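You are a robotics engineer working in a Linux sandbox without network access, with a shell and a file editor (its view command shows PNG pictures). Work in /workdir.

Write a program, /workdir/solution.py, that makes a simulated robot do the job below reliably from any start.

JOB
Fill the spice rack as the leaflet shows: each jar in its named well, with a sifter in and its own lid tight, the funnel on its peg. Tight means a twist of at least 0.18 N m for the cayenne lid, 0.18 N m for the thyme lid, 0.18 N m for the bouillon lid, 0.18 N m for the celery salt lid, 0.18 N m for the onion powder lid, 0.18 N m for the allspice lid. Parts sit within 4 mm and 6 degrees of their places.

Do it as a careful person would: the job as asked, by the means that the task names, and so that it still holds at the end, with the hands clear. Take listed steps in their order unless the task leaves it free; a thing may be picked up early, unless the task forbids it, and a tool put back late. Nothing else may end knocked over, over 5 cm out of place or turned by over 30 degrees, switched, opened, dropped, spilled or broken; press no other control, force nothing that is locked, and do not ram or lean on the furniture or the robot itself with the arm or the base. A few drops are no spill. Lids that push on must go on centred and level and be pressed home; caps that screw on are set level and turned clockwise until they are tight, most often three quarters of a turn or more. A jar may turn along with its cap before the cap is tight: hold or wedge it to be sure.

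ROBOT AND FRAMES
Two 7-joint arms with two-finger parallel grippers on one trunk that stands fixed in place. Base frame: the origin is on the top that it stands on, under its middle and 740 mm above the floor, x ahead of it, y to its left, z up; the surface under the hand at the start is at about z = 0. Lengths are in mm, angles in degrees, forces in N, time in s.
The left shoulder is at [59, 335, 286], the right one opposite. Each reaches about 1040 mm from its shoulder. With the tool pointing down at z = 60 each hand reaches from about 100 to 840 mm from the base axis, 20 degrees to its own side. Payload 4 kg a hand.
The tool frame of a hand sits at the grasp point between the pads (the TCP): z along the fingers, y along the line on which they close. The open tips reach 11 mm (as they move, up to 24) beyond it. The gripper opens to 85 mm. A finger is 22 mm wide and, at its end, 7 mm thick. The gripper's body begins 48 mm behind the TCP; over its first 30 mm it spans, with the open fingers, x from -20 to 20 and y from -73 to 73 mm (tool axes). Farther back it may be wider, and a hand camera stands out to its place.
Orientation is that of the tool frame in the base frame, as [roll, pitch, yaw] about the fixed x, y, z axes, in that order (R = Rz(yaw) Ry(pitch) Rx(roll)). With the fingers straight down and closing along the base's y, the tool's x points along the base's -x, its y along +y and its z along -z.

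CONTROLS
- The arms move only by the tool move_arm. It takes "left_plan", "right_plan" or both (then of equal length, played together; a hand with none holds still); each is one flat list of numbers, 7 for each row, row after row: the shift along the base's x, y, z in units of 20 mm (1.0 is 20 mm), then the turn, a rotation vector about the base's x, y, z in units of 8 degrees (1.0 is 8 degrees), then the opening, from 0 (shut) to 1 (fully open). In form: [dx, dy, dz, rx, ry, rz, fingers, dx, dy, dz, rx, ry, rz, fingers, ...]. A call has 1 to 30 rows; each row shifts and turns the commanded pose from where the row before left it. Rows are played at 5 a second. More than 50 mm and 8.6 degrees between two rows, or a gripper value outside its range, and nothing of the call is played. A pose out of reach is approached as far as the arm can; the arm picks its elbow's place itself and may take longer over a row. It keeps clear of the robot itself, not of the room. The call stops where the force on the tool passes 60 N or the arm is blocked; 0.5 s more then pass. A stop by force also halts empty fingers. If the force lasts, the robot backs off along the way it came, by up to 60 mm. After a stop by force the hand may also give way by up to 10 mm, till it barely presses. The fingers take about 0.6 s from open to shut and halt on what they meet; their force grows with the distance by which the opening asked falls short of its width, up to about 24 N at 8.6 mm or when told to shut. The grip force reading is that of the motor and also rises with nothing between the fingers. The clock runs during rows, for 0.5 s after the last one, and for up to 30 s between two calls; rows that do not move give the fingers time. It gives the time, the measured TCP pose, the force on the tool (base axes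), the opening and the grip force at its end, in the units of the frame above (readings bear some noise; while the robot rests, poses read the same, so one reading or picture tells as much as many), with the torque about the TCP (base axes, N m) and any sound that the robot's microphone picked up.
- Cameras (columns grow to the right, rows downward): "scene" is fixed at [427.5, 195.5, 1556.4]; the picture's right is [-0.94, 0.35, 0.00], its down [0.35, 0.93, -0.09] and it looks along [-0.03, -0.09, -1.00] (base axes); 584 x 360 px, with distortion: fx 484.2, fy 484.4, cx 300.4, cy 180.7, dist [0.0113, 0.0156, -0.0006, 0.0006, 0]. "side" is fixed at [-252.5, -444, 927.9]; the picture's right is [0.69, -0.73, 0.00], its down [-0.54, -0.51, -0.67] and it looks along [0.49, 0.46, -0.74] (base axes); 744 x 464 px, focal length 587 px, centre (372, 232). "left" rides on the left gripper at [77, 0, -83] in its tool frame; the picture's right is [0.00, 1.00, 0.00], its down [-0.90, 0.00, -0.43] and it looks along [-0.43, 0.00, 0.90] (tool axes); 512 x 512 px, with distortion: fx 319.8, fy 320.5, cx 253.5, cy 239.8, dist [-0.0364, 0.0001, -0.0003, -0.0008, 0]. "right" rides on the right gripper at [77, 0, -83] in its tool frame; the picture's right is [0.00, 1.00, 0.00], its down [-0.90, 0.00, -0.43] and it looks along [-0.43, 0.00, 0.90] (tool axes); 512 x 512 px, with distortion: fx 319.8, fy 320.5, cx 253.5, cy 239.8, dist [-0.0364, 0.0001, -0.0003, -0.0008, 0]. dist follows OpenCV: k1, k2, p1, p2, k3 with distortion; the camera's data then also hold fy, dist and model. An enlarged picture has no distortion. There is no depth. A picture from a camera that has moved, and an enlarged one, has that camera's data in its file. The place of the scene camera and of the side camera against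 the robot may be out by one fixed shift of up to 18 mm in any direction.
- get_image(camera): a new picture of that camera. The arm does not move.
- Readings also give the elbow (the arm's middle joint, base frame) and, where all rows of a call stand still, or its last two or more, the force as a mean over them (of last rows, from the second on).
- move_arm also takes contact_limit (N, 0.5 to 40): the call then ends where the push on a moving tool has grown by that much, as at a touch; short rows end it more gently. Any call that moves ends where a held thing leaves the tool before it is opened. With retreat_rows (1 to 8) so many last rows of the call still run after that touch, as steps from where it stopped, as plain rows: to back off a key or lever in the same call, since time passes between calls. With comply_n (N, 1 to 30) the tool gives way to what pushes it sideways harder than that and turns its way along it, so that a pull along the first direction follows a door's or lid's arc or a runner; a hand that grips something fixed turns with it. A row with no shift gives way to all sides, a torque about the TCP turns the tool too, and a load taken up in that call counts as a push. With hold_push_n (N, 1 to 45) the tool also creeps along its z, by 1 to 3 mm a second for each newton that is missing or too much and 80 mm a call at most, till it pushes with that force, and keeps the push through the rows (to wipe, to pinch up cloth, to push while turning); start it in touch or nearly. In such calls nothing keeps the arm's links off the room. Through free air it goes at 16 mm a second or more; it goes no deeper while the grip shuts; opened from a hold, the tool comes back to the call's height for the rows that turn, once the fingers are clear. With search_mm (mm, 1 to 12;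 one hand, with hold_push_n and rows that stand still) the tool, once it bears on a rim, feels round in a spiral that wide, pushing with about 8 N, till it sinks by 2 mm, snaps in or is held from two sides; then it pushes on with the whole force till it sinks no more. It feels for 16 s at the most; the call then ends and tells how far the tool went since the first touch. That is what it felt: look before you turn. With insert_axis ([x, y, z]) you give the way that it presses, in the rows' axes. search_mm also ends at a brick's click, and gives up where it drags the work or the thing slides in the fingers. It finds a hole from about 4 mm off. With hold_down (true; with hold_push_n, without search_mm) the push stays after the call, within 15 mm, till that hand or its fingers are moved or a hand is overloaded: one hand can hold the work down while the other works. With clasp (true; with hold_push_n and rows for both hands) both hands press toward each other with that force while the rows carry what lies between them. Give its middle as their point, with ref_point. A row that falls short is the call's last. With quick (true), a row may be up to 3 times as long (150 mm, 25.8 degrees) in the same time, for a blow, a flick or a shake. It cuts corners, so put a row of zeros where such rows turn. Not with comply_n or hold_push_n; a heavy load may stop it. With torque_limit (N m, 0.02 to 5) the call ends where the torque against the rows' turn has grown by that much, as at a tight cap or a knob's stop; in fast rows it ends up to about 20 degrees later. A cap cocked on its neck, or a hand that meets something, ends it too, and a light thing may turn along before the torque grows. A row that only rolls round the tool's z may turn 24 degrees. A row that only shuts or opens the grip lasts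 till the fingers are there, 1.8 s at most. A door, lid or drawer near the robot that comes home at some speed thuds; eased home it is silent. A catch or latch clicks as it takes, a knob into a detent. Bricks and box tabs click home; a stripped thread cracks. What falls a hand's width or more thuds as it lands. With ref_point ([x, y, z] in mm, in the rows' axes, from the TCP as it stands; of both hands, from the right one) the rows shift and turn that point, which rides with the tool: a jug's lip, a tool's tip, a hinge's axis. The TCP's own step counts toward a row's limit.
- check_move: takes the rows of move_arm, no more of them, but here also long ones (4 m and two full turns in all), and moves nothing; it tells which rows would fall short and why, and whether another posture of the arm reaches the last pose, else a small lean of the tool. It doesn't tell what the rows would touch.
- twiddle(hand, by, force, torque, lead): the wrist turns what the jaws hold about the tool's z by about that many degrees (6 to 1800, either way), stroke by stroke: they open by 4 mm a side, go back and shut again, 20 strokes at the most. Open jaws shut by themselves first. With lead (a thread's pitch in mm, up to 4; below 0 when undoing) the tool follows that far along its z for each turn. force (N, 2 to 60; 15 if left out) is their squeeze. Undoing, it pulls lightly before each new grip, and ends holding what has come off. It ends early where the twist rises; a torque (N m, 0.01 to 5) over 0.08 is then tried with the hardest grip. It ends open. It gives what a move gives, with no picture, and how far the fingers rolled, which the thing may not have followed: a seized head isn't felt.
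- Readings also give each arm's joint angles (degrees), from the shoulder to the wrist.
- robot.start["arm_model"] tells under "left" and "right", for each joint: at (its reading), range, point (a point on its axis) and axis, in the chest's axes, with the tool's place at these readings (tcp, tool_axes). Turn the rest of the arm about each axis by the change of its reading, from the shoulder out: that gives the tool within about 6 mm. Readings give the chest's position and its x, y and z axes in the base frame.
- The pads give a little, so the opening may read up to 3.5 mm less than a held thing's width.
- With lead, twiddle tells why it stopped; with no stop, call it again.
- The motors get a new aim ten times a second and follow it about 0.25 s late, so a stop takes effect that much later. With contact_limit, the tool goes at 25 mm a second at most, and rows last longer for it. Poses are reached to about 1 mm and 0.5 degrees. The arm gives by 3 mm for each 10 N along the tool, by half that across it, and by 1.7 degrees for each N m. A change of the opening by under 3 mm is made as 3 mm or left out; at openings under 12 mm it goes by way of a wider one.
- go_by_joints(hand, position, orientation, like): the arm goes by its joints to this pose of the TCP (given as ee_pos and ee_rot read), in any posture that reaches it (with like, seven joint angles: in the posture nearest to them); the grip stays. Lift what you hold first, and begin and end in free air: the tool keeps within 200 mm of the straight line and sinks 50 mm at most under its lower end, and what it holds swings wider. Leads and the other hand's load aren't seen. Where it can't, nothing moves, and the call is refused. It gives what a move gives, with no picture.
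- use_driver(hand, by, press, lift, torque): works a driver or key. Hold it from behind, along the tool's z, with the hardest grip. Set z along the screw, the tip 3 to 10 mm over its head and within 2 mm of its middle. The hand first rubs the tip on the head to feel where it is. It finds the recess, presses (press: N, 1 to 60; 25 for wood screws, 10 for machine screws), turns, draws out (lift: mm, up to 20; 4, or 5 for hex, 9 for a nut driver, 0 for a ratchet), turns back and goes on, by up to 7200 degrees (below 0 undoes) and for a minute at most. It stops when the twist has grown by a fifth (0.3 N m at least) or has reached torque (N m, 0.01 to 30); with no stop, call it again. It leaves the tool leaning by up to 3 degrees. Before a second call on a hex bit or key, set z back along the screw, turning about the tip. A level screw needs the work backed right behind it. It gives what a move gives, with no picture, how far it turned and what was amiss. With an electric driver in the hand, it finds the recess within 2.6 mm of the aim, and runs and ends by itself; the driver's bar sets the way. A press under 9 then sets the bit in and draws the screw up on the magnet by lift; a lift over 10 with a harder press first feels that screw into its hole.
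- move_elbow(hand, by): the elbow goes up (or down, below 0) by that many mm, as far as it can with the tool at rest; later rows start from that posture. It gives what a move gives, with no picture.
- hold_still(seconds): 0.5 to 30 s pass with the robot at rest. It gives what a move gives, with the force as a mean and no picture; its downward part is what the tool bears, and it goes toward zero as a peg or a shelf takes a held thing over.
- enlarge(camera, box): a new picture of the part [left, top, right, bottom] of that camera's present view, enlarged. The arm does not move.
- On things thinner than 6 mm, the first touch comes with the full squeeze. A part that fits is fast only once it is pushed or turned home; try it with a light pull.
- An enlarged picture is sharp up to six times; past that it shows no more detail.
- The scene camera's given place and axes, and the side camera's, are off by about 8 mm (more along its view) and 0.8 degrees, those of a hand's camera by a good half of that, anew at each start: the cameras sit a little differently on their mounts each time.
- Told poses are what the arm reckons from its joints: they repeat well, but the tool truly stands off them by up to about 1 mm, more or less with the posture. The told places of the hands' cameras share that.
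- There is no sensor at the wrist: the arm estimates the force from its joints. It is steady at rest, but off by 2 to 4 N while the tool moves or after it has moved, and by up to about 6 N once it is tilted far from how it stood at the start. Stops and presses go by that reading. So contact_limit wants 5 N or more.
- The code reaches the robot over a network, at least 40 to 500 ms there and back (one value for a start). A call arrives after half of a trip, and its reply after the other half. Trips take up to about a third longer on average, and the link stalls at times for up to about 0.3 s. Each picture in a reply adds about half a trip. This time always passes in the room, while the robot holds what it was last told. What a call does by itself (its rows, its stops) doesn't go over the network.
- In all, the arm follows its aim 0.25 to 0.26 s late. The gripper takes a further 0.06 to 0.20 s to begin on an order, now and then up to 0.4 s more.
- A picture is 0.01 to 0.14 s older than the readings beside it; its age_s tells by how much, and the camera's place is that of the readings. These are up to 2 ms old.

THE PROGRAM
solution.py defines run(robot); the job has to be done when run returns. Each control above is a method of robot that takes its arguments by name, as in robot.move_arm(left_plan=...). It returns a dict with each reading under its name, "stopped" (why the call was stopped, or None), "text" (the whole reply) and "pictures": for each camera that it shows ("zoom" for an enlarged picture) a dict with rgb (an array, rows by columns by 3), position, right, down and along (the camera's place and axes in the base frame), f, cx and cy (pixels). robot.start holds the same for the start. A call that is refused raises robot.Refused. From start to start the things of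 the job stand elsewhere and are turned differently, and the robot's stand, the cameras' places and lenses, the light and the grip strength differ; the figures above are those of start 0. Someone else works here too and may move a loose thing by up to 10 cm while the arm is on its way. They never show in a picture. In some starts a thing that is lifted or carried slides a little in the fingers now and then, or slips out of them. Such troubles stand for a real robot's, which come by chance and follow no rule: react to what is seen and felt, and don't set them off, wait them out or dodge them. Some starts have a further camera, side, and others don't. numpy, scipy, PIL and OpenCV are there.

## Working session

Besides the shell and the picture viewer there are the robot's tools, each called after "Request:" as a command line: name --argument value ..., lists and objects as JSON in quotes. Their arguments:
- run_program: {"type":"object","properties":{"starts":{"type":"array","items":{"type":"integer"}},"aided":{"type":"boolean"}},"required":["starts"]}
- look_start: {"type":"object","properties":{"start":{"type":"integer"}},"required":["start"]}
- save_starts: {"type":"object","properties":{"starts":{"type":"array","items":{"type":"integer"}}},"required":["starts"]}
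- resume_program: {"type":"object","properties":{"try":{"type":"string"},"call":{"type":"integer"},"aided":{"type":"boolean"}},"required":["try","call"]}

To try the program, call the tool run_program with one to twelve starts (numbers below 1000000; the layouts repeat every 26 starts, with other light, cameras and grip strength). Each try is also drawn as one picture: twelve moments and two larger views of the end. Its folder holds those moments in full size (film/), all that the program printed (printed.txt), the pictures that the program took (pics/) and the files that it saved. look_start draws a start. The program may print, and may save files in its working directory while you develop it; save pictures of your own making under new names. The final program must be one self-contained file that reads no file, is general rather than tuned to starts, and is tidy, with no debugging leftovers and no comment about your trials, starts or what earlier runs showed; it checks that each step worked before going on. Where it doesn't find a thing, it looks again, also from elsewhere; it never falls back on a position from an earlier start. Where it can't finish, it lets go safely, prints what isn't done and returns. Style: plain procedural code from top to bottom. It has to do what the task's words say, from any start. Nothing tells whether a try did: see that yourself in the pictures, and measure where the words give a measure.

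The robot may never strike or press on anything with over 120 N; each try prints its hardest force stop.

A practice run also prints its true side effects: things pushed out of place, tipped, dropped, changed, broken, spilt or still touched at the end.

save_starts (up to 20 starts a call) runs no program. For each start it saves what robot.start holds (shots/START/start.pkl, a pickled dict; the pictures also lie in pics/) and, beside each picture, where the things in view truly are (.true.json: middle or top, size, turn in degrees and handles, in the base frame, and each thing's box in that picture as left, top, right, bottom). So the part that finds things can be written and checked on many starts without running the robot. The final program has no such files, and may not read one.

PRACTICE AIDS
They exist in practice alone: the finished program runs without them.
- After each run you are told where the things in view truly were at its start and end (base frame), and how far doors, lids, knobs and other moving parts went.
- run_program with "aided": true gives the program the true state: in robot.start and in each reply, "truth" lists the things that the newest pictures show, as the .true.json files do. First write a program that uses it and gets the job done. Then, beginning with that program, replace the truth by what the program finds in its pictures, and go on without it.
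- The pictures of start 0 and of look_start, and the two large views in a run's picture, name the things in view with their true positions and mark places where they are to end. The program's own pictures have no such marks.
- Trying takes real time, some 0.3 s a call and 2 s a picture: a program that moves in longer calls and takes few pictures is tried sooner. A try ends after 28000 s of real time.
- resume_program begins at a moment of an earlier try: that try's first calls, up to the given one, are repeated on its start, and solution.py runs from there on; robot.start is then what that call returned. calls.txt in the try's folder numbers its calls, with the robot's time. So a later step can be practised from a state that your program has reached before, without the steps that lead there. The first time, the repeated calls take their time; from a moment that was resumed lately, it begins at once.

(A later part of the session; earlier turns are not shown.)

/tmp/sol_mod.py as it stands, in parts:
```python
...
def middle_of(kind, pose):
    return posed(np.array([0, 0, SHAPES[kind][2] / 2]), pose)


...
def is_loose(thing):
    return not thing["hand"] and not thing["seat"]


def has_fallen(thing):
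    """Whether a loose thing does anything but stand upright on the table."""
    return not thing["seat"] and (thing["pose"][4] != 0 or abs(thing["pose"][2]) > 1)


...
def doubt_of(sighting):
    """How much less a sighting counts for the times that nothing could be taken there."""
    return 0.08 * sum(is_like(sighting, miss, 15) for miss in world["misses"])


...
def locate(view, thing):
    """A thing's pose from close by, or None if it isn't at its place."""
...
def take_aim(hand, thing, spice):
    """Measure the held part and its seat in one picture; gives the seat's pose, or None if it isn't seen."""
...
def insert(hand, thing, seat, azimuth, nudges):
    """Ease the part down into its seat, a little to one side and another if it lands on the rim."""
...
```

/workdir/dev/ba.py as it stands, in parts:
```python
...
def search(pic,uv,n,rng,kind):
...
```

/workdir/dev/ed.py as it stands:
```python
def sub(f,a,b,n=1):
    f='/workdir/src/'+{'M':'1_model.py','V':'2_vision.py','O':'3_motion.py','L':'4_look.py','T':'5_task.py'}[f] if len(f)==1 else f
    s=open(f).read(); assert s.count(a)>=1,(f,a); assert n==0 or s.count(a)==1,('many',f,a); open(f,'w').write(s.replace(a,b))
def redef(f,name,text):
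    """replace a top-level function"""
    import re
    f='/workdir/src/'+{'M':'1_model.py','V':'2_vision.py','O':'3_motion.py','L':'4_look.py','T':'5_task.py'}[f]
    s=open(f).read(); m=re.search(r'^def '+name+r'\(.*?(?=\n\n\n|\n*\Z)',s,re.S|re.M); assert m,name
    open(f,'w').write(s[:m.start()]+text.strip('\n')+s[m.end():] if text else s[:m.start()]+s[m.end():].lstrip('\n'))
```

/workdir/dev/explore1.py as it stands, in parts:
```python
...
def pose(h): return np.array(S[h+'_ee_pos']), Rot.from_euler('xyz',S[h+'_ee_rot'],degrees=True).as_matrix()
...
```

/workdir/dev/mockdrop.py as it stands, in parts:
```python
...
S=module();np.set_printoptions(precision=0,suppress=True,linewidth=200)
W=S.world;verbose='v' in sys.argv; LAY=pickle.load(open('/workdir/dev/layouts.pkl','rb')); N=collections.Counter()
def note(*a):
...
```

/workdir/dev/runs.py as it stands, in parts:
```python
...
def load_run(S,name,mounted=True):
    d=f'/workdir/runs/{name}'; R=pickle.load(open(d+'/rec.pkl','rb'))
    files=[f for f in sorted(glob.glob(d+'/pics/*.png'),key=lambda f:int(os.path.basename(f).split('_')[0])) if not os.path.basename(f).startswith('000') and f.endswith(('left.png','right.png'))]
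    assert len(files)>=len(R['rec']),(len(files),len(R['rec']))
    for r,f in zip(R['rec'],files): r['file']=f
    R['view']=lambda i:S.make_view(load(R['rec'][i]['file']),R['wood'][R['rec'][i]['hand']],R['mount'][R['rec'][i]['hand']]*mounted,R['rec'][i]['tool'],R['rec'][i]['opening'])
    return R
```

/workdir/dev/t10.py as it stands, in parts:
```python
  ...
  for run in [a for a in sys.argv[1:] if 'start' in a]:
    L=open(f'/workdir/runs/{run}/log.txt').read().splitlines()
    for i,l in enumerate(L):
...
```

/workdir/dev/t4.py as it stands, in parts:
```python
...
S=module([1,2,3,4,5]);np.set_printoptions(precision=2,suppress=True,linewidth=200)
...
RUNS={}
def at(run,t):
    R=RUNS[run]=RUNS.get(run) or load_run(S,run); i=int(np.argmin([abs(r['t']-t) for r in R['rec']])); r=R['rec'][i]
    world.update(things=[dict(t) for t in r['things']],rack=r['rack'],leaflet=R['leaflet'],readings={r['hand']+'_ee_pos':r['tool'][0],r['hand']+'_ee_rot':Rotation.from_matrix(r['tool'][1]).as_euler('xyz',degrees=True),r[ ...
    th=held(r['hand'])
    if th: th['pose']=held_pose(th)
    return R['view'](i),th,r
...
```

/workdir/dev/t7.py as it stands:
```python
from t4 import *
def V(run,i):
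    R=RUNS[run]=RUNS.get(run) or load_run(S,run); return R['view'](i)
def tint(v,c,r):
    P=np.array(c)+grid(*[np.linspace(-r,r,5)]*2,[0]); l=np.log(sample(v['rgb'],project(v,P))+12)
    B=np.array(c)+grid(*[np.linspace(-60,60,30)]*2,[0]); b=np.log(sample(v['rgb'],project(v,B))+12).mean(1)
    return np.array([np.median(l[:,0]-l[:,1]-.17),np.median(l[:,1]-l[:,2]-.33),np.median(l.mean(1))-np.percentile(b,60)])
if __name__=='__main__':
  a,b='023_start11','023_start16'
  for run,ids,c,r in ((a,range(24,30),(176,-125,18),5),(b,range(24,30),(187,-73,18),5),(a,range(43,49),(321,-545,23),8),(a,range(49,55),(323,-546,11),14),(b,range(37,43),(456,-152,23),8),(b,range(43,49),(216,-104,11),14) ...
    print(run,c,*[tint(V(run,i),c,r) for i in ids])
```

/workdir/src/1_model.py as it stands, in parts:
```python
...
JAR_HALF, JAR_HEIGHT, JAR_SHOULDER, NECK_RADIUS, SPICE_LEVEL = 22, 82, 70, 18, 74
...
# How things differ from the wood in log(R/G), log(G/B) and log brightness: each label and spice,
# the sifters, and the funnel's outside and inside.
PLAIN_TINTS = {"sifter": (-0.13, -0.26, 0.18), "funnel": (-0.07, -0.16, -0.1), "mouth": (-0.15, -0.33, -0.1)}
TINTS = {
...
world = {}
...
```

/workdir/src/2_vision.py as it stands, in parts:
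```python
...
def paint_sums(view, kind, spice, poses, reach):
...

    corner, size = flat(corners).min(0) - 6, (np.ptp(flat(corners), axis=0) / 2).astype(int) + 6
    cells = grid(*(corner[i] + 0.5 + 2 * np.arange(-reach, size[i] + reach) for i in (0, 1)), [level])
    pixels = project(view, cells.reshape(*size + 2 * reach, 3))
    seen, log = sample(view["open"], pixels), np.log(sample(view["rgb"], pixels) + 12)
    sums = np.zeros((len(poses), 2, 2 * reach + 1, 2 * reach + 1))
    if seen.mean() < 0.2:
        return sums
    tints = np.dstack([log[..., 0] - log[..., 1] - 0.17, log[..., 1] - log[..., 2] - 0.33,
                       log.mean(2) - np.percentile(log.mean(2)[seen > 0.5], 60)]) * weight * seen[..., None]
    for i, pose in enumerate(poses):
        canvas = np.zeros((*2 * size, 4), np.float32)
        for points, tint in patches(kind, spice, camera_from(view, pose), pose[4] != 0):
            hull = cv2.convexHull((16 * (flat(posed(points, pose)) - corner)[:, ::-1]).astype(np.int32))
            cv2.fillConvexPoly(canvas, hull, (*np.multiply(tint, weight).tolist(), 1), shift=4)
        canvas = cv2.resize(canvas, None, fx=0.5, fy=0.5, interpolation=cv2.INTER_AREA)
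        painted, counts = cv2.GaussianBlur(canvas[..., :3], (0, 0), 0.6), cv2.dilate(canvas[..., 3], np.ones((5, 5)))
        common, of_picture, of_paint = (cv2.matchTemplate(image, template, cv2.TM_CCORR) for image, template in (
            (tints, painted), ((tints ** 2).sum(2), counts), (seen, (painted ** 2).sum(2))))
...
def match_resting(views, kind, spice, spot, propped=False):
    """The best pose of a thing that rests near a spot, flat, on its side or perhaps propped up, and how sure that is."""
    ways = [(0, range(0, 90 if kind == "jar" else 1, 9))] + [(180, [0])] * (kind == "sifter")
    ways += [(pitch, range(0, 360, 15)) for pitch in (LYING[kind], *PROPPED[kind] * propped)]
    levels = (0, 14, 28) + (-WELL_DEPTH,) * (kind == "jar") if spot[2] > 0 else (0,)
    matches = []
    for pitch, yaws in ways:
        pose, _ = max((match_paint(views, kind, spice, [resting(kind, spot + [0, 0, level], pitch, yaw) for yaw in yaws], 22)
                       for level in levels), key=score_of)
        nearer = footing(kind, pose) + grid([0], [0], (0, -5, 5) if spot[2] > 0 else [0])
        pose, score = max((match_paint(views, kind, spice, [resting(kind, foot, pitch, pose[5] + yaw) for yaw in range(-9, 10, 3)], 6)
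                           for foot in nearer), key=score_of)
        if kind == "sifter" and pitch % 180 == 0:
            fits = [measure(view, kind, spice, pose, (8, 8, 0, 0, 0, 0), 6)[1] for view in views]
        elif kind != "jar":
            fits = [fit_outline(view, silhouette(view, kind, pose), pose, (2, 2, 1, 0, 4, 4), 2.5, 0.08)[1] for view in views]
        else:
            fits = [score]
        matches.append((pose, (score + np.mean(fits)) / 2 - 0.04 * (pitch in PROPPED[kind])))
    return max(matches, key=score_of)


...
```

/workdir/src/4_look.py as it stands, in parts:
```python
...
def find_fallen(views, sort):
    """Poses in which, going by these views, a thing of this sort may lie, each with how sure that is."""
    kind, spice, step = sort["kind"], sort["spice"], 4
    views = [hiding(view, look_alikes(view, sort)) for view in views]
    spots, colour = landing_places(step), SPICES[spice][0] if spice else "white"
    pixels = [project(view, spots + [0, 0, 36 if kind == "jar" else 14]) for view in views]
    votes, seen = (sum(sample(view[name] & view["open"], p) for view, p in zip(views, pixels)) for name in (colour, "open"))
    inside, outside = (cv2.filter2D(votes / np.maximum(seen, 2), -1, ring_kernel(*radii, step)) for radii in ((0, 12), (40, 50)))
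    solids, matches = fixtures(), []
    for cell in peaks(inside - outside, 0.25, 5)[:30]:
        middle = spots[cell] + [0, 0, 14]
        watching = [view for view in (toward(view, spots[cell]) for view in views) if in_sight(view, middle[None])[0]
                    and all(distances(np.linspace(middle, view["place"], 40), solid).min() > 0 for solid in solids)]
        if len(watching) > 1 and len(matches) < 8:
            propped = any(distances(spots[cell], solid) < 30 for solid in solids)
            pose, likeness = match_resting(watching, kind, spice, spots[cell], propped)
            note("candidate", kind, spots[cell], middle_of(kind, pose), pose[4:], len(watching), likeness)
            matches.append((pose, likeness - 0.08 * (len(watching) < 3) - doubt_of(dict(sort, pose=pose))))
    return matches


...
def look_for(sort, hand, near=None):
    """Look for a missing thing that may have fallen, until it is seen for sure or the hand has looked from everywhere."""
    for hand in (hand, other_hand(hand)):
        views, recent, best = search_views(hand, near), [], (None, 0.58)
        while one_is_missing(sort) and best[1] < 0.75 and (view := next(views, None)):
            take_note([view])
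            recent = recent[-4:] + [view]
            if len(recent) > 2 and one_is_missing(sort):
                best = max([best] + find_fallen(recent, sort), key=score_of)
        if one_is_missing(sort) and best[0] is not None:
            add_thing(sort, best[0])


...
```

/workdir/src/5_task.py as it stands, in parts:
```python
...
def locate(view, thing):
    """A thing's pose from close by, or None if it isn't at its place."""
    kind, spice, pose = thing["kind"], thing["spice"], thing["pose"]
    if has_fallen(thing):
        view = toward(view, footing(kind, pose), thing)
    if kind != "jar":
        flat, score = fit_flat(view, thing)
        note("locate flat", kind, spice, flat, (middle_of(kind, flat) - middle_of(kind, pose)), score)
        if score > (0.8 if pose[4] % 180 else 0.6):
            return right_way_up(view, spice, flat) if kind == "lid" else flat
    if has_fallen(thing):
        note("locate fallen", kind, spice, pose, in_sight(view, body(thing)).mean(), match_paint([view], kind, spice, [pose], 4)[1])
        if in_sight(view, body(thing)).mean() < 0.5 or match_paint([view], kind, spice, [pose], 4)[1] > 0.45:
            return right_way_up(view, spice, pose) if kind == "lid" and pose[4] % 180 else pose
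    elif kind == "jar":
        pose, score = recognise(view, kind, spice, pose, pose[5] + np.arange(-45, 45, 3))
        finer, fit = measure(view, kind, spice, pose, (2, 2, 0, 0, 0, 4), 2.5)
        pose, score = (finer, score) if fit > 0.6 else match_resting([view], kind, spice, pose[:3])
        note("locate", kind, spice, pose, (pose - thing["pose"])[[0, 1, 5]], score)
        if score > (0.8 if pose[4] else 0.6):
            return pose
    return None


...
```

```bash
cd /workdir/dev; cat > /tmp/e8.py <<'EOF'
import sys; sys.path.insert(0,'/workdir/dev')
from ed import *
sub('V','''    tints = np.dstack([log[..., 0] - log[..., 1] - 0.17, log[..., 1] - log[..., 2] - 0.33,
                       log.mean(2) - np.percentile(log.mean(2)[seen > 0.5], 60)]) * weight * seen[..., None]
''','''    light = np.maximum(log.mean(2) - np.percentile(log.mean(2)[seen > 0.5], 60), -np.inf if spice else SHADOW)
    tints = np.dstack([log[..., 0] - log[..., 1] - 0.17, log[..., 1] - log[..., 2] - 0.33, light]) * weight * seen[..., None]
''')
sub('V','pose, (2, 2, 1, 0, 4, 4), 2.5, 0.08)[1]','pose, (3, 3, 1, 0, 5, 5), 3.5)[1]')
sub('M','''# the sifters, and the funnel's outside and inside.
''','''# the sifters, and the funnel's outside and inside. Beside these last, what is darker than SHADOW is shadow.
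SHADOW = -0.25
''')
sub('L','''            matches.append((pose, likeness - 0.08 * (len(watching) < 3) - doubt_of(dict(sort, pose=pose))))''',
'''            doubt = doubt_of(dict(sort, pose=pose)) + 0.08 * (len(watching) < 3) + 0.12 * (spots[cell][2] > JAR_HEIGHT)
            matches.append((pose, likeness - doubt))''')
sub('L','(None, 0.58)','(None, 0.6)')
sub('L','best[1] < 0.75','best[1] < 0.8')
EOF
python3 /tmp/e8.py; (python3 t10.py 025_start20 025_start4 025_start28 025_start9;  python3 t10.py old) > /tmp/a.txt 2>&1 & python3 t10.py 025_start13 025_start15 025_start18 025_start22 024_start28 024_start5 > /tmp/b.txt 2>&1; wait; cat /tmp/a.txt /tmp/b.txt | grep -v standing | sed 's/  */ /g; s/\. / /g; s/\.\]/]/g; s/02._start/s/' | cut -d'|' -f1,2
```

```text
s20 62 3 sifter None -> [384 82 71] [ 30 165] 0.83 | 3.6s
s20 133 3 funnel None -> [ 53 -133 15] [113 33] 0.89 | [ 184 -599 15] [113 303] 0.38 
s4 83 3 lid allspice -> [247 -87 41] [60 87] 0.89 | 2.5s
s4 83 5 lid allspice -> [247 -87 41] [60 87] 0.89 | 2.6s
s4 121 3 lid cayenne -> 0.3s
s4 163 3 funnel None -> [121 90 15] [113 111] 0.93 | [-146 48 15] [113 192] 0.58 
s4 163 5 funnel None -> [121 90 15] [113 111] 0.92 | [-146 48 15] [113 192] 0.58 
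s28 83 3 sifter None -> [261 111 8] [180 -9] 0.95 | [ -81 -253 8] [ 0 -3] 0.50 
s28 106 3 lid celery salt -> [364 -62 18] [ 0 -6] 0.91 | 2.3s
s9 46 3 jar onion powder -> [330 441 22] [90 30] 0.86 | 1.0s
s9 88 3 sifter None -> [211 480 8] [180 -9] 0.98 | [311 269 97] [180 -3] 0.57 
s11 24 3 sifter None -> [ 175 -124 18] [ 90 300] 0.90 | [ 501 -186 73] [60 -3] 0.64 
s16 24 3 sifter None -> [184 -75 18] [ 90 300] 0.81 | [-78 -60 8] [0 6] 0.46 
s11 43 3 lid cayenne -> [ 321 -544 22] [90 60] 1.00 | 0.4s
s16 37 3 lid thyme -> [ 457 -152 22] [90 90] 0.99 | 0.4s
s16 43 3 lid thyme -> [ 218 -106 10] [ 0 -9] 0.91 | 0.5s
s11 76 3 jar cayenne -> [ 510 -495 22] [ 90 255] 1.02 | 0.7s
s10 55 3 jar thyme -> [118 84 22] [90 42] 0.88 | 0.5s
s10 55 5 jar thyme -> [119 85 22] [90 39] 0.95 | 0.8s
s11 82 3 funnel None -> [152 13 15] [113 258] 0.80 | [465 -5 117] [55 6] 0.55 
s16 69 3 funnel None -> [ 320 -195 15] [113 120] 0.90 | [ -91 -247 15] [113 201] 0.55 
s27 50 3 funnel None -> [-17 -55 15] [113 246] 0.54 | 0.8s
s0 59 3 sifter None -> [160 79 8] [180 -6] 0.92 | [-76 413 18] [ 90 111] 0.49 
s0 90 3 sifter None -> [156 78 8] [180 -6] 0.92 | [432 83 97] [0 0] 0.67 
s0 90 5 sifter None -> [156 78 8] [180 -6] 0.93 | [432 83 97] [ 0 -6] 0.69 
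s0 65 3 lid allspice -> [ 360 -218 10] [0 0] 0.94 | 0.6s
s28 63 3 sifter None -> [173 187 8] [ 0 -9] 0.99 | [ 29 195 8] [ 0 -6] 0.92 
s28 63 5 sifter None -> [173 187 8] [ 0 -9] 0.99 | [ 29 195 8] [ 0 -6] 0.92 
s13 20 3 jar bouillon -> [ 348 -385 84] [ 90 285] 0.95 | 6.0s
s13 94 3 sifter None -> [ 436 -251 23] [60 87] 0.92 | [ 434 -436 107] [90 27] 0.45 
s13 135 3 funnel None -> [ 384 -209 23] [140 276] 0.77 | [ 456 -414 114] [113 273] 0.48 
s13 135 5 funnel None -> [ 370 -175 15] [113 117] 0.68 | [ 434 -420 114] [0 6] 0.41 
s15 24 3 jar bouillon -> [389 140 52] [ 90 105] 0.89 | 4.5s
s15 37 3 jar allspice -> [248 52 22] [90 87] 0.95 | 0.7s
s15 48 3 jar onion powder -> [204 567 22] [90 75] 0.89 | 0.6s
s15 122 3 jar celery salt -> [146 181 22] [ 90 213] 0.97 | 0.6s
s15 143 3 lid allspice -> [ 424 -131 22] [90 45] 0.76 | 0.4s
s18 53 3 sifter None -> [414 99 70] [ 0 -9] 0.96 | [360 195 97] [180 0] 0.49 
s22 91 3 sifter None -> [264 6 18] [ 90 210] 0.91 | [320 79 96] [180 0] 0.64 
s22 91 5 sifter None -> [264 6 18] [ 90 207] 0.91 | [314 79 96] [180 -9] 0.55 
```

```bash
cd /workdir/dev; python3 - <<'EOF'
import sys; sys.path.insert(0,'/workdir/dev')
from ed import *
sub('L','''            doubt = doubt_of(dict(sort, pose=pose)) + 0.08 * (len(watching) < 3) + 0.12 * (spots[cell][2] > JAR_HEIGHT)
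''','''            unlikely = (spots[cell][2] > JAR_HEIGHT) * (1 + (pose[4] == 180))
            doubt = doubt_of(dict(sort, pose=pose)) + 0.08 * (len(watching) < 3) + 0.12 * unlikely
''')
EOF
cat > t21.py <<'EOF'
# regression: locate and take_aim on recorded pictures against the logged results
from t7 import *
import re,collections,time
OUT=[]; S.note=lambda *a: OUT.append(a)
st=collections.defaultdict(list)
for run in sys.argv[1:]:
    R=RUNS[run]=load_run(S,run); L=open(f'/workdir/runs/{run}/log.txt').read().splitlines()
    for n,l in enumerate(L):
        if ' pic ' not in l or n+1>=len(L): continue
        i=int(l.split()[2]); nxt=L[n+1]
        if i>=len(R['rec']) or not(' locate' in nxt or ' held ' in nxt): continue
        v,th,r=at(run,R['rec'][i]['t']); v=R['view'](i); OUT.clear()
        if ' held ' in nxt:
            m=re.search(r'seat (\w+) (.*?) \[(.*)\] (\S+)',L[n+2]); sp=None if m[2]=='None' else m[2]; old=np.array(m[3].split(),float); S.snapshot=lambda h:v
            take_aim(r['hand'],th,sp); h,s=OUT; d=s[3][:3]-old[:3]; st['seat '+th['kind']].append([*d,s[4]-float(m[4])]); st['held '+th['kind']].append([*h[2],h[3],h[4]])
            if abs(d).max()>.4 or s[4]<.5 or abs(h[2]).max()>2.5 or h[4]<.7: print(run,i,th['kind'],'seat diff',d,'fit %.2f was %s'%(s[4],m[4]),'held',h[2],'%.1f %.2f'%(h[3],h[4]),'| was',nxt[13:].replace('  ',' '))
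        else:
            pos,ax=r['tool']; loose=[t for t in world['things'] if is_loose(t)]
            t=min(loose,key=lambda t:np.linalg.norm(np.cross(middle_of(t['kind'],t['pose'])-pos,ax[:,2]))); t0=time.time(); p=locate(v,t)
            olds=[q for q in L[n+1:n+3] if ' locate' in q][-1]; op=np.array(re.search(r'\[(.*?)\]',olds)[1].split(),float); sc=float(olds.split()[-1])
            d=None if p is None else (middle_of(t['kind'],p)-middle_of(t['kind'],op))
            if p is not None and not has_fallen(t): st['locate '+t['kind']].append([*d[:2],OUT[0][-1],time.time()-t0])
            if p is None or abs(d).max()>1 or sc<.6 or has_fallen(t): print(run,i,t['kind'],'fallen' if has_fallen(t) else '','new',None if p is None else p[4],'diff',d,'scores',[np.round(o[-2:] if o[0]=='locate fallen' else o[-1],2).tolist() for o in OUT],'old',op[4],sc)
for k,a in sorted(st.items()): a=np.array(a); print(k,len(a),'mean',a.mean(0),'sd',a.std(0),'min',a.min(0))
EOF
python3 t21.py 024_start{0,1,20,28} 025_start{20,4,28,9} > /tmp/a.txt 2>&1 & python3 t21.py 024_start{3,4,5,6} 025_start{13,15,18,22} > /tmp/b.txt 2>&1; wait; cat /tmp/a.txt /tmp/b.txt | sed 's/  */ /g; s/_start/s/' | cut -c1-190
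```

```text
Traceback (most recent call last):
 File "/workdir/dev/t21.py", line 20, in <module>
 olds=[q for q in L[n+1:n+3] if ' locate' in q][-1]; op=np.array(re.search(r'\[(.*?)\]',olds)[1].split(),float); sc=float(olds.split()[-1])
 ~~~~~^^^^^^^^^^^^^^^^^^
ValueError: could not convert string to float: 'True'
Traceback (most recent call last):
 File "/workdir/dev/t21.py", line 20, in <module>
 olds=[q for q in L[n+1:n+3] if ' locate' in q][-1]; op=np.array(re.search(r'\[(.*?)\]',olds)[1].split(),float); sc=float(olds.split()[-1])
 ~~~~~^^^^^^^^^^^^^^^^^^
ValueError: could not convert string to float: 'True'
```

```bash
cd /workdir/dev; grep -h " locate" ../runs/024_start0/log.txt | sed -n '1p;14p;15p;16p;30p;40p' | cut -c1-160;  grep -h " locate" ../runs/025_start20/log.txt | sed -n '1p;14p;25p;36p;50p' | cut -c1-160
```

```text
  148.6 locate jar bouillon [376.4 350.4   0.    0.    0.   28.9] [ 0.1 -0.1  1.9] True
  306.2 locate jar celery salt [346.8 356.2   0.    0.    0.    0.2] [-0.  -0.1  0.2] True
  329.6 locate sifter None [ 309.4 -155.8    0.     0.     0.    40.7] [-0.6 -0.6 40.7] True
  334.1 locate sifter None [ 309.2 -155.9    0.     0.     0.    40.6] [-0.2 -0.1 -0.1] True
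  555.8 locate lid allspice [ 451.2 -169.3    0.     0.     0.     0. ] [ 0.2 -0.1  0. ] True
  928.0 locate lid cayenne [ 361.1 -423.     0.     0.     0.     0. ] [0.1 0.1 0. ] True
  164.6 locate jar bouillon [717.5 123.8   0.    0.    0.   35.8] [-2.1  0.  -0.2] 0.97
  452.5 locate jar onion powder [247.1 206.4   0.    0.    0.   59.7] [ 0.   0.  -0.1] 0.87
  651.0 locate flat [172.4 172.2   0.    0.    0.   39.9] [ 0.1 -0.4] 1.00
  881.7 locate lid onion powder [ 21.9 108.3   0.    0.    0.    0. ] [-0.4 -0.1  0. ] 1.00
 1285.6 locate lid cayenne [ -12.7 -133.3    0.     0.     0.     0. ] [-0.  -0.2  0. ] 0.98
```

```bash
cd /workdir/dev; sed -i "s/sc=float(olds.split()\[-1\])/sc=float(eval(olds.split()[-1]))/" t21.py; python3 t21.py 024_start{0,1,20,28} 025_start{20,4,28,9} > /tmp/a.txt 2>&1 & python3 t21.py 024_start{3,4,5,6} 025_start{13,15,18,22} > /tmp/b.txt 2>&1; wait; cat /tmp/a.txt /tmp/b.txt | sed 's/  */ /g; s/_start/s/' | cut -c1-170 > /tmp/c.txt; wc -l /tmp/c.txt; grep -v "fallen" /tmp/c.txt
```

```text
226 /tmp/c.txt
024s0 32 jar seat diff [-0. 0.03 0.04] fit 0.73 was 0.73 held [ 1.35 1.1 -2.68] 0.1 0.98 | was jar [ 0.9 1. -1.5] -0.01 0.95
024s0 76 lid seat diff [-0. 0. 0.03] fit 1.00 was 1.00 held [ 0.68 -0.22 -1.16] 0.3 0.69 | was lid [ 0.2 -0.3 -0.5] 0.91 0.64
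024s1 74 sifter new None diff None scores [0.0] old 0.0 1.0
024s20 31 jar seat diff [ 0.01 -0.02 0.02] fit 0.81 was 0.81 held [-1.74 0.88 3.33] 1.5 1.00 | was jar [ 2. -0. 0.6] -0.26 0.83
024s20 32 jar seat diff [ 0.01 0.06 -0.06] fit 0.81 was 0.81 held [-3.36 0.85 3. ] 1.7 1.00 | was jar [-0.2 -0.2 0.7] 0.17 0.81
024s20 33 jar seat diff [0.01 0.02 0.05] fit 0.81 was 0.81 held [-3.1 0.78 2.11] 1.5 0.98 | was jar [-2.6 0.6 1.6] 1.35 0.93
024s20 72 sifter new None diff None scores [0.44] old 0.0 0.0
024s20 75 sifter new None diff None scores [0.33] old 0.0 0.0
024s20 123 lid seat diff [-0.02 -0.04 -0.01] fit 1.00 was 1.00 held [1.34 0.72 3.03] 0.2 0.97 | was lid [2.7 0.8 1.5] -2.72 0.94
024s28 38 jar seat diff [-0.01 -0.03 0.04] fit 0.83 was 0.82 held [ 1.95 0.6 12.42] -1.9 0.68 | was jar [0.7 0.9 0. ] 0.77 0.57
024s28 39 jar seat diff [-0.04 0.04 0.06] fit 0.82 was 0.81 held [-0.85 -0.06 6.85] 0.2 0.63 | was jar [-1.3 0.5 0.2] 3.18 0.55
024s28 41 jar seat diff [ 0.03 -0.01 0.01] fit 0.80 was 0.80 held [-0.11 -0.16 10.52] -1.9 0.72 | was jar [-0.2 0.1 0.4] 0.28 0.60
024s28 71 sifter new 180.0 diff [ 3.25 -4.19 0. ] scores [0.92] old 0.0 1.0
024s28 72 sifter new 180.0 diff [11.17 -0.32 0. ] scores [0.83] old 0.0 1.0
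024s28 73 sifter new 180.0 diff [8.92 1.66 0. ] scores [1.0] old 0.0 0.0
024s28 76 sifter new 180.0 diff [7.03 0.79 0. ] scores [0.94] old 0.0 1.0
024s28 77 sifter new 180.0 diff [11.45 0.64 0. ] scores [0.89] old 0.0 0.0
024s28 108 sifter new 180.0 diff [3.7 3.15 0. ] scores [0.81] old 0.0 0.0
025s20 30 jar seat diff [-0.05 0.01 0.05] fit 0.77 was 0.78 held [-1.64 -0.41 26.23] 2.4 0.80 | was jar [2.3 0.9 0.1] 0.66 0.60
025s20 31 jar seat diff [-0.03 -0.04 0.04] fit 0.81 was 0.81 held [ 0.9 0.68 14.53] 1.8 0.87 | was jar [-1.3 -0.1 -0.3] -0.13 0.62
025s20 32 jar seat diff [-0.17 -0.08 -0.1 ] fit 0.90 was 0.85 held [ 3.22 1.13 17.37] -0.2 0.88 | was jar [-0.8 1.5 -0.4] -0.03 0.60
025s20 33 jar seat diff [-0.24 -0.19 -0.14] fit 0.82 was 0.80 held [ 4.09 -1.3 18.34] 0.2 0.86 | was jar [ 1.3 0.1 -0.6] -0.86 0.67
025s20 44 jar seat diff [-0.05 0.04 0.03] fit 0.76 was 0.76 held [-0.75 -0.31 3.84] 1.1 0.96 | was jar [ 0.8 -1. -0.1] 1.82 0.93
025s20 45 jar seat diff [-0.03 -0.03 0.04] fit 0.79 was 0.79 held [-1.21 0.72 4.16] -1.0 1.00 | was jar [ 0.4 0.1 -0.7] 0.09 0.95
025s20 47 jar seat diff [ 0.03 -0.02 0.04] fit 0.76 was 0.76 held [-0.5 -0.53 3.4 ] 1.2 1.00 | was jar [ 0.9 -1.2 -0.7] 1.94 0.83
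025s20 108 lid seat diff [ 0.03 0.03 -0.01] fit 1.00 was 1.00 held [-0.09 0.22 -4.21] 1.4 0.91 | was lid [-1.7 0.2 -0.2] -0.84 0.53
025s20 130 funnel new 0.0 diff [-0.02 -0.01 0. ] scores [0.78] old 0.0 0.56
025s4 205 funnel seat diff [ 0.02 -0.02 0.03] fit 0.65 was 0.65 held [-3.06 0.81 -0.32] 2.2 0.79 | was funnel [-3.3 0.8 -0. ] 2.18 0.79
025s4 206 funnel seat diff [ 0.04 0.05 -0.04] fit 0.62 was 0.62 held [-0.05 0.04 0.02] 0.2 0.41 | was funnel [-0. 0. -0.] 0.27 0.44
025s4 207 funnel seat diff [ 0.02 0.04 -0.01] fit 0.63 was 0.63 held [ 0.54 -0.34 0.97] 0.8 0.37 | was funnel [ 1. -0.2 0.2] 0.97 0.40
025s4 211 funnel seat diff [-0.01 0.04 -0.02] fit 0.55 was 0.55 held [-3.17 0.42 -1.2 ] 2.6 0.79 | was funnel [-3.6 0.4 -0.2] 2.42 0.82
025s4 212 funnel seat diff [0.01 0.04 0.03] fit 0.54 was 0.54 held [-2.76 0.07 -1.44] 0.2 0.59 | was funnel [-3.4 -0.1 -0.2] -0.11 0.72
025s4 213 funnel seat diff [-0.03 0.04 0.02] fit 0.58 was 0.58 held [-0.13 0.94 -0.49] -0.1 0.35 | was funnel [-0.4 1.6 -0. ] -0.37 0.28
025s4 218 funnel seat diff [-0.02 0.03 -0.01] fit 0.48 was 0.48 held [-2.61 0.9 -0.56] 0.2 0.47 | was funnel [-3.5 0. -0.1] -0.28 0.64
025s4 219 funnel seat diff [ 0.02 -0.05 -0.03] fit 0.46 was 0.46 held [-0.67 1.19 -0.35] 0.2 0.34 | was funnel [-4. 0.7 0.1] 2.91 0.69
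025s4 221 funnel new 0.0 diff [-0.03 -0.05 0. ] scores [0.79] old 0.0 0.56
025s4 223 funnel seat diff [-0.01 -0.03 0.01] fit 0.59 was 0.59 held [0.89 0.35 0.18] -0.2 0.44 | was funnel [1.1 0.3 0. ] -0.24 0.39
025s4 224 funnel seat diff [-0.04 -0.02 -0.04] fit 0.66 was 0.66 held [-0.08 0.3 -0.04] 1.1 0.32 | was funnel [-0.1 0.3 -0. ] 1.02 0.34
025s4 225 funnel seat diff [-0.02 0.04 0.05] fit 0.61 was 0.61 held [ 0.25 -0.02 -0.6 ] -0.2 0.28 | was funnel [ 0.2 1. -0.1] -0.52 0.29
025s4 226 funnel new 0.0 diff [-0.89 9.63 0. ] scores [0.9] old 0.0 0.0
025s4 231 funnel seat diff [ 0.03 -0. -0.04] fit 0.63 was 0.63 held [ 0.09 -0.56 -0.62] -0.4 0.39 | was funnel [-0.9 -0.6 0. ] -0.34 0.39
025s4 232 funnel seat diff [ 0.04 -0.03 0.04] fit 0.64 was 0.64 held [-0.77 0.12 -0.61] 0.0 0.41 | was funnel [-1.2 0.2 -0. ] 0.27 0.46
025s4 233 funnel seat diff [ 0.01 0.04 -0.05] fit 0.71 was 0.71 held [0.79 0.02 1.65] 1.3 0.33 | was funnel [1.5 0.2 0.3] 1.77 0.33
025s4 234 funnel new 0.0 diff [-0.9 8.65 0. ] scores [1.08] old 0.0 0.0
025s4 237 funnel new 0.0 diff [ 0.04 -0.02 0. ] scores [0.64] old 0.0 0.46
025s4 239 funnel seat diff [ 0.04 0. -0.01] fit 0.57 was 0.57 held [-0.03 0.96 0.24] 0.8 0.39 | was funnel [-0.4 1.5 0.2] -0.15 0.37
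025s4 240 funnel seat diff [-0.04 -0.01 0.03] fit 0.68 was 0.68 held [-1.26 -0.55 0.87] 0.6 0.37 | was funnel [-1.1 -0.7 0. ] -1.15 0.45
025s4 241 funnel seat diff [-0.04 0. -0.03] fit 0.77 was 0.77 held [-0.44 -0.15 -0.57] -0.7 0.36 | was funnel [-0.5 0.8 0.1] 1.12 0.39
025s4 242 funnel new 0.0 diff [-2.25 1.05 0. ] scores [1.11] old 0.0 0.4
025s4 246 funnel new 0.0 diff [ 0.01 -0.04 0. ] scores [0.61] old 0.0 0.44
025s4 248 funnel seat diff [ 0.03 -0.02 -0.04] fit 0.70 was 0.70 held [-1.07 -0.14 -0.49] -0.6 0.35 | was funnel [-1.3 -1.3 -0. ] -0.15 0.31
025s4 249 funnel seat diff [0.04 0.01 0.01] fit 0.68 was 0.68 held [ 0.02 0.25 -0.73] -1.2 0.31 | was funnel [-1.7 -0.5 0.1] -0.84 0.43
025s4 250 funnel seat diff [-0.03 0.04 0.01] fit 0.59 was 0.59 held [ 0.06 -1.39 -0.15] 0.4 0.35 | was funnel [ 0. -1.5 0. ] 0.74 0.34
025s4 251 funnel new 0.0 diff [-0.95 11.04 0. ] scores [0.9] old 0.0 0.18
025s28 40 jar seat diff [ 0.02 -0.05 0.03] fit 0.84 was 0.84 held [-1.37 0.61 5.02] -0.9 0.98 | was jar [ 0.4 -0.3 -0.3] -0.00 0.98
025s28 109 lid new None diff None scores [0.59] old 0.0 0.52
025s9 49 jar new None diff None scores [0.77] old 90.0 0.77
025s9 158 funnel new None diff None scores [0.56] old 0.0 0.4
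held funnel 35 mean [-0.25 0.17 -0.33 0.34 0.61] sd [1.16 0.55 0.58 0.74 0.24] min [-3.17 -1.39 -1.44 -1.21 0.28]
held jar 69 mean [0.03 0.29 1.34 0.19 0.94] sd [1.11 0.64 5.24 0.67 0.08] min [-3.36 -1.39 -2.68 -1.94 0.63]
held lid 42 mean [-0.2 0.27 -0.21 0.04 0.95] sd [0.63 0.39 0.88 0.41 0.06] min [-1.39 -0.71 -4.21 -0.78 0.69]
held sifter 44 mean [-0.23 0.41 0.16 -0.37 0.96] sd [0.65 0.6 0.42 0.3 0.07] min [-1.57 -1.15 -0.39 -1.58 0.75]
locate funnel 39 mean [-0.12 0.77 0.98 0.09] sd [0.42 2.62 0.18 0.02] min [-2.25 -0.05 0.61 0.06]
locate jar 128 mean [-0. 0. 0.94 0.13] sd [0.03 0.03 0.05 0.03] min [-0.05 -0.05 0.78 0.09]
locate lid 118 mean [0. 0. 0.97 0.09] sd [0.03 0.04 0.05 0.02] min [-0.11 -0.12 0.61 0.06]
locate sifter 138 mean [0.34 0. 0.99 0.24] sd [1.69 0.48 0.03 0.06] min [-0.06 -4.19 0.81 0.14]
seat funnel 35 mean [ 0. 0. -0. 0.] sd [0.03 0.03 0.03 0. ] min [-0.05 -0.05 -0.05 -0. ]
seat jar 69 mean [-0. 0. 0. 0.] sd [0.04 0.04 0.04 0.01] min [-0.24 -0.19 -0.14 -0.02]
seat lid 42 mean [-0.01 0.01 0. 0. ] sd [0.03 0.03 0.03 0. ] min [-0.05 -0.05 -0.05 -0. ]
seat sifter 44 mean [ 0.02 -0. 0. 0. ] sd [0.06 0.03 0.03 0.01] min [-0.05 -0.05 -0.07 -0.02]
024s4 67 sifter new None diff None scores [0.0] old 0.0 0.0
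024s4 70 sifter new None diff None scores [0.0] old 0.0 0.0
024s5 36 jar seat diff [ 0. -0.01 -0. ] fit 0.81 was 0.81 held [ 0.88 -1.2 4.45] 0.9 0.96 | was jar [-0.5 -1.2 -0.7] 2.15 0.74
024s5 37 jar seat diff [ 0.02 0.03 -0.03] fit 0.75 was 0.75 held [1.96 0.31 3.38] -0.5 0.91 | was jar [-1.2 0.8 -0.2] 3.40 0.76
024s5 38 jar seat diff [-0. -0. 0.02] fit 0.76 was 0.75 held [-1.96 0.09 5.32] -1.0 0.96 | was jar [-3. 0.1 -0.1] 1.91 0.81
024s5 39 jar seat diff [ 0.06 -0.02 -0.01] fit 0.77 was 0.78 held [0.19 0.11 6. ] -2.8 0.94 | was jar [-0.4 0.2 0. ] -0.04 0.86
024s6 24 jar seat diff [0.02 0. 0.02] fit 0.89 was 0.89 held [0.31 0.02 2.8 ] 0.3 1.00 | was jar [ 0.5 -0. 2.4] 0.28 1.00
024s6 66 sifter seat diff [0.01 0.04 0.03] fit 1.00 was 1.00 held [0.51 3.54 0.16] -0.4 1.00 | was sifter [0.5 3.6 0.1] -0.38 1.00
025s13 159 funnel new 0.0 diff [0.03 0.01 0. ] scores [0.79] old 0.0 0.56
025s15 56 jar seat diff [-0.03 0.04 0.04] fit 0.66 was 0.66 held [0.44 0.42 0.32] 1.2 0.67 | was jar [ 1.4 0.2 -0.2] 1.01 0.64
025s15 57 jar seat diff [-0.04 0.03 0.03] fit 0.64 was 0.64 held [-1.19 -0.83 8.55] 0.9 0.58 | was jar [ 0.4 -1.8 -0. ] 0.95 0.57
025s15 58 jar seat diff [-0.03 0.04 -0.03] fit 0.69 was 0.71 held [-0.79 -0.7 4.75] 0.4 0.57 | was jar [ 0.3 -1. -0. ] -0.69 0.45
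025s15 63 jar seat diff [-0.03 0.03 0.03] fit 0.66 was 0.68 held [1.27 0.1 7.03] -2.6 0.75 | was jar [-3.6 0.1 0.8] 3.85 0.62
025s15 64 jar seat diff [-0.04 -0. 0. ] fit 0.73 was 0.73 held [-0.09 0.28 2.47] -1.3 0.70 | was jar [-2. 0.3 0.3] 1.08 0.56
025s15 65 jar seat diff [0.01 0.02 0.03] fit 0.69 was 0.67 held [-0.2 1.04 10.01] -0.2 0.62 | was jar [-0.5 -0.6 0.2] -1.05 0.56
025s15 69 jar seat diff [-0.04 0.01 0.02] fit 0.67 was 0.68 held [0.74 0.05 4.48] -1.9 0.66 | was jar [-2.9 0.2 0.2] 2.71 0.58
025s15 70 jar seat diff [-0.04 -0.01 0. ] fit 0.70 was 0.70 held [ 0.1 -0.79 1.41] -0.7 0.64 | was jar [-2.6 -0.7 -0.1] 2.09 0.58
025s15 71 jar seat diff [ 0.03 0.02 -0.03] fit 0.64 was 0.64 held [0.13 0.16 0.14] -1.0 0.70 | was jar [0.3 0.2 0. ] -1.14 0.67
025s15 80 jar seat diff [-0.04 -0.04 0.03] fit 0.68 was 0.71 held [0.55 0.3 3.75] 0.5 1.00 | was jar [ 2. 1. -1.3] 1.43 1.00
025s15 81 jar seat diff [ 0.02 -0.02 -0.04] fit 0.70 was 0.70 held [ 0.28 -0.01 0.86] -1.8 0.67 | was jar [ 0.6 -0.1 0.5] -1.86 0.69
025s15 87 jar seat diff [-0.04 -0.01 0. ] fit 0.68 was 0.68 held [0.33 0.41 2.07] -1.0 0.64 | was jar [-0.3 0.3 0.3] 0.22 0.60
025s15 88 jar seat diff [0. 0.03 0. ] fit 0.69 was 0.69 held [-0.7 0.62 16.03] -0.6 0.64 | was jar [0.1 0.4 0.1] -0.94 0.70
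025s15 93 jar seat diff [-0.04 -0.03 0.01] fit 0.67 was 0.67 held [-0.2 -0.85 -1.24] -0.2 0.69 | was jar [-0.3 -0.7 -0.3] -0.54 0.69
025s15 94 jar seat diff [-0.02 -0.02 0.04] fit 0.67 was 0.67 held [ 0.21 0.77 -1.35] -0.3 0.67 | was jar [ 1. 0.9 -0. ] -1.58 0.72
025s15 99 jar seat diff [ 0.01 0.03 -0.03] fit 0.73 was 0.72 held [0.11 0.22 5.33] -1.3 0.70 | was jar [-1.9 -0.4 0.6] 2.36 0.52
025s15 100 jar seat diff [0.01 0.03 0.01] fit 0.72 was 0.71 held [ 0.23 1.6 10.28] 0.3 0.66 | was jar [0.4 0.7 0.2] -1.06 0.57
025s15 101 jar seat diff [-0.03 0.05 -0.05] fit 0.71 was 0.71 held [ 1.27 0.38 -2.08] -0.6 0.67 | was jar [ 2.5 0.5 -0.1] -2.36 0.56
025s15 105 jar seat diff [ 0.01 -0.02 0.01] fit 0.70 was 0.71 held [-0.27 0.42 3.89] -0.2 0.69 | was jar [ 1.1 1.4 -0. ] 0.43 0.77
025s15 106 jar seat diff [-0.04 0.02 0.02] fit 0.71 was 0.71 held [0.31 1.03 8.49] 0.5 0.62 | was jar [ 0.6 1. -0.3] -1.75 0.56
025s15 107 jar seat diff [-0.01 -0.06 -0.04] fit 0.69 was 0.68 held [ 2.05 -0.34 3.24] 0.1 0.54 | was jar [-1.8 0.3 0.3] 0.72 0.54
025s15 112 jar seat diff [-0.05 0.04 -0.04] fit 0.71 was 0.71 held [-0.52 0.06 0. ] -1.8 0.65 | was jar [-0.8 0.1 0. ] -1.58 0.65
025s15 117 jar seat diff [-0.01 -0.03 0. ] fit 0.74 was 0.75 held [-0.08 1.24 4.31] -1.7 0.66 | was jar [ 1.6 2.3 -0.2] -1.16 0.65
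025s15 118 jar seat diff [ 0.05 -0.02 -0.03] fit 0.74 was 0.74 held [ 0.74 -0. -0.97] -1.2 0.68 | was jar [ 0.7 0.1 -0.6] -1.34 0.73
025s15 119 jar seat diff [0.02 0.04 0.03] fit 0.71 was 0.73 held [ 0.35 -1.08 2.78] 2.0 0.60 | was jar [ 1.9 -0.7 -0.3] -1.54 0.63
025s18 70 sifter seat diff [-0.43 -0.04 0.01] fit 0.65 was 0.70 held [-0.38 0.16 0.55] -0.4 1.00 | was sifter [-0.1 0.2 0.2] -0.48 1.00
025s22 71 jar new None diff None scores [0.73] old 90.0 0.73
025s22 114 lid new 0.0 diff [0.05 0.04 0. ] scores [1.0, 0.0] old 0.0 0.26
025s22 117 lid new 0.0 diff [ 0. -0.04 0. ] scores [1.0, 0.0] old 0.0 0.0
025s22 120 lid new 0.0 diff [-0.05 0.05 0. ] scores [1.0, 0.0] old 0.0 0.0
025s22 136 lid new None diff None scores [0.24] old 0.0 0.14
025s22 147 lid new None diff None scores [0.24] old 0.0 0.01
025s22 201 lid seat diff [-0.02 0.05 -0.05] fit 1.00 was 1.00 held [-0.4 0.26 -3.03] 0.7 0.97 | was lid [-1.9 -0.2 -1.2] 2.22 0.74
025s22 209 funnel new 0.0 diff [-0. -0.04 0. ] scores [0.76] old 0.0 0.54
025s22 212 funnel new 0.0 diff [-0.01 0.01 0. ] scores [0.82] old 0.0 0.58
025s22 216 funnel seat diff [ 0.01 -0.02 0.04] fit 0.60 was 0.60 held [-0.6 0.05 -1.05] -0.1 0.69 | was funnel [-0.8 0.1 -0.1] -0.87 0.72
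025s22 218 funnel new 0.0 diff [-0.01 0.01 0. ] scores [0.82] old 0.0 0.58
held funnel 17 mean [ 0.23 0.23 -0.4 0.11 0.84] sd [0.64 0.34 0.33 0.78 0.08] min [-0.6 -0.49 -1.05 -1.91 0.69]
held jar 95 mean [ 0.23 0.02 0.68 -0.17 0.87] sd [0.65 0.64 3.13 0.82 0.15] min [-1.96 -1.2 -2.08 -3.65 0.54]
held lid 41 mean [-0.08 0.1 -0.32 0.17 0.95] sd [0.63 0.45 0.76 0.34 0.06] min [-1.68 -0.93 -3.03 -0.42 0.8 ]
held sifter 41 mean [ 0.13 0.16 -0.01 -0.33 0.97] sd [0.74 0.75 0.28 0.24 0.06] min [-1.47 -1.06 -0.55 -0.88 0.76]
locate funnel 29 mean [-0. -0. 0.98 0.09] sd [0.03 0.03 0.16 0.02] min [-0.05 -0.05 0.7 0.06]
locate jar 156 mean [0. 0. 0.94 0.14] sd [0.03 0.03 0.06 0.04] min [-0.05 -0.05 0.81 0.08]
locate lid 108 mean [ 0. -0. 0.99 0.09] sd [0.04 0.04 0.03 0.02] min [-0.17 -0.19 0.83 0.06]
locate sifter 112 mean [ 0. -0. 1. 0.25] sd [0.06 0.04 0.01 0.07] min [-0.08 -0.3 0.89 0.16]
seat funnel 17 mean [-0. 0. -0. 0.] sd [0.03 0.03 0.03 0.01] min [-0.05 -0.04 -0.04 -0.01]
seat jar 95 mean [-0. 0. 0. -0.] sd [0.03 0.03 0.03 0.01] min [-0.05 -0.06 -0.05 -0.03]
seat lid 41 mean [-0. -0.01 0. 0. ] sd [0.03 0.03 0.02 0. ] min [-0.05 -0.06 -0.05 -0. ]
seat sifter 41 mean [0.01 0. 0.01 0. ] sd [0.1 0.03 0.05 0.03] min [-0.43 -0.07 -0.07 -0.05]
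```

```bash
cd /workdir; ls; wc -l src/*.py; ls runs 2>/dev/null | tail -30; cp -r src src_bak6
```

```text
dev
pics
runs
shots
solution.py
src
src_bak1
src_bak2
src_bak3
src_bak4
src_bak5
start0
v
  150 src/1_model.py
  593 src/2_vision.py
  349 src/3_motion.py
  301 src/4_look.py
  566 src/5_task.py
 1959 total
021_start8
021_start9
022_start0
022_start12
022_start26
022_start27
022_start28
022_start29
022_start30
022_start31
023_start10
023_start11
023_start16
023_start27
024_start0
024_start1
024_start20
024_start28
024_start3
024_start4
024_start5
024_start6
025_start13
025_start15
025_start18
025_start20
025_start22
025_start28
025_start4
025_start9
```

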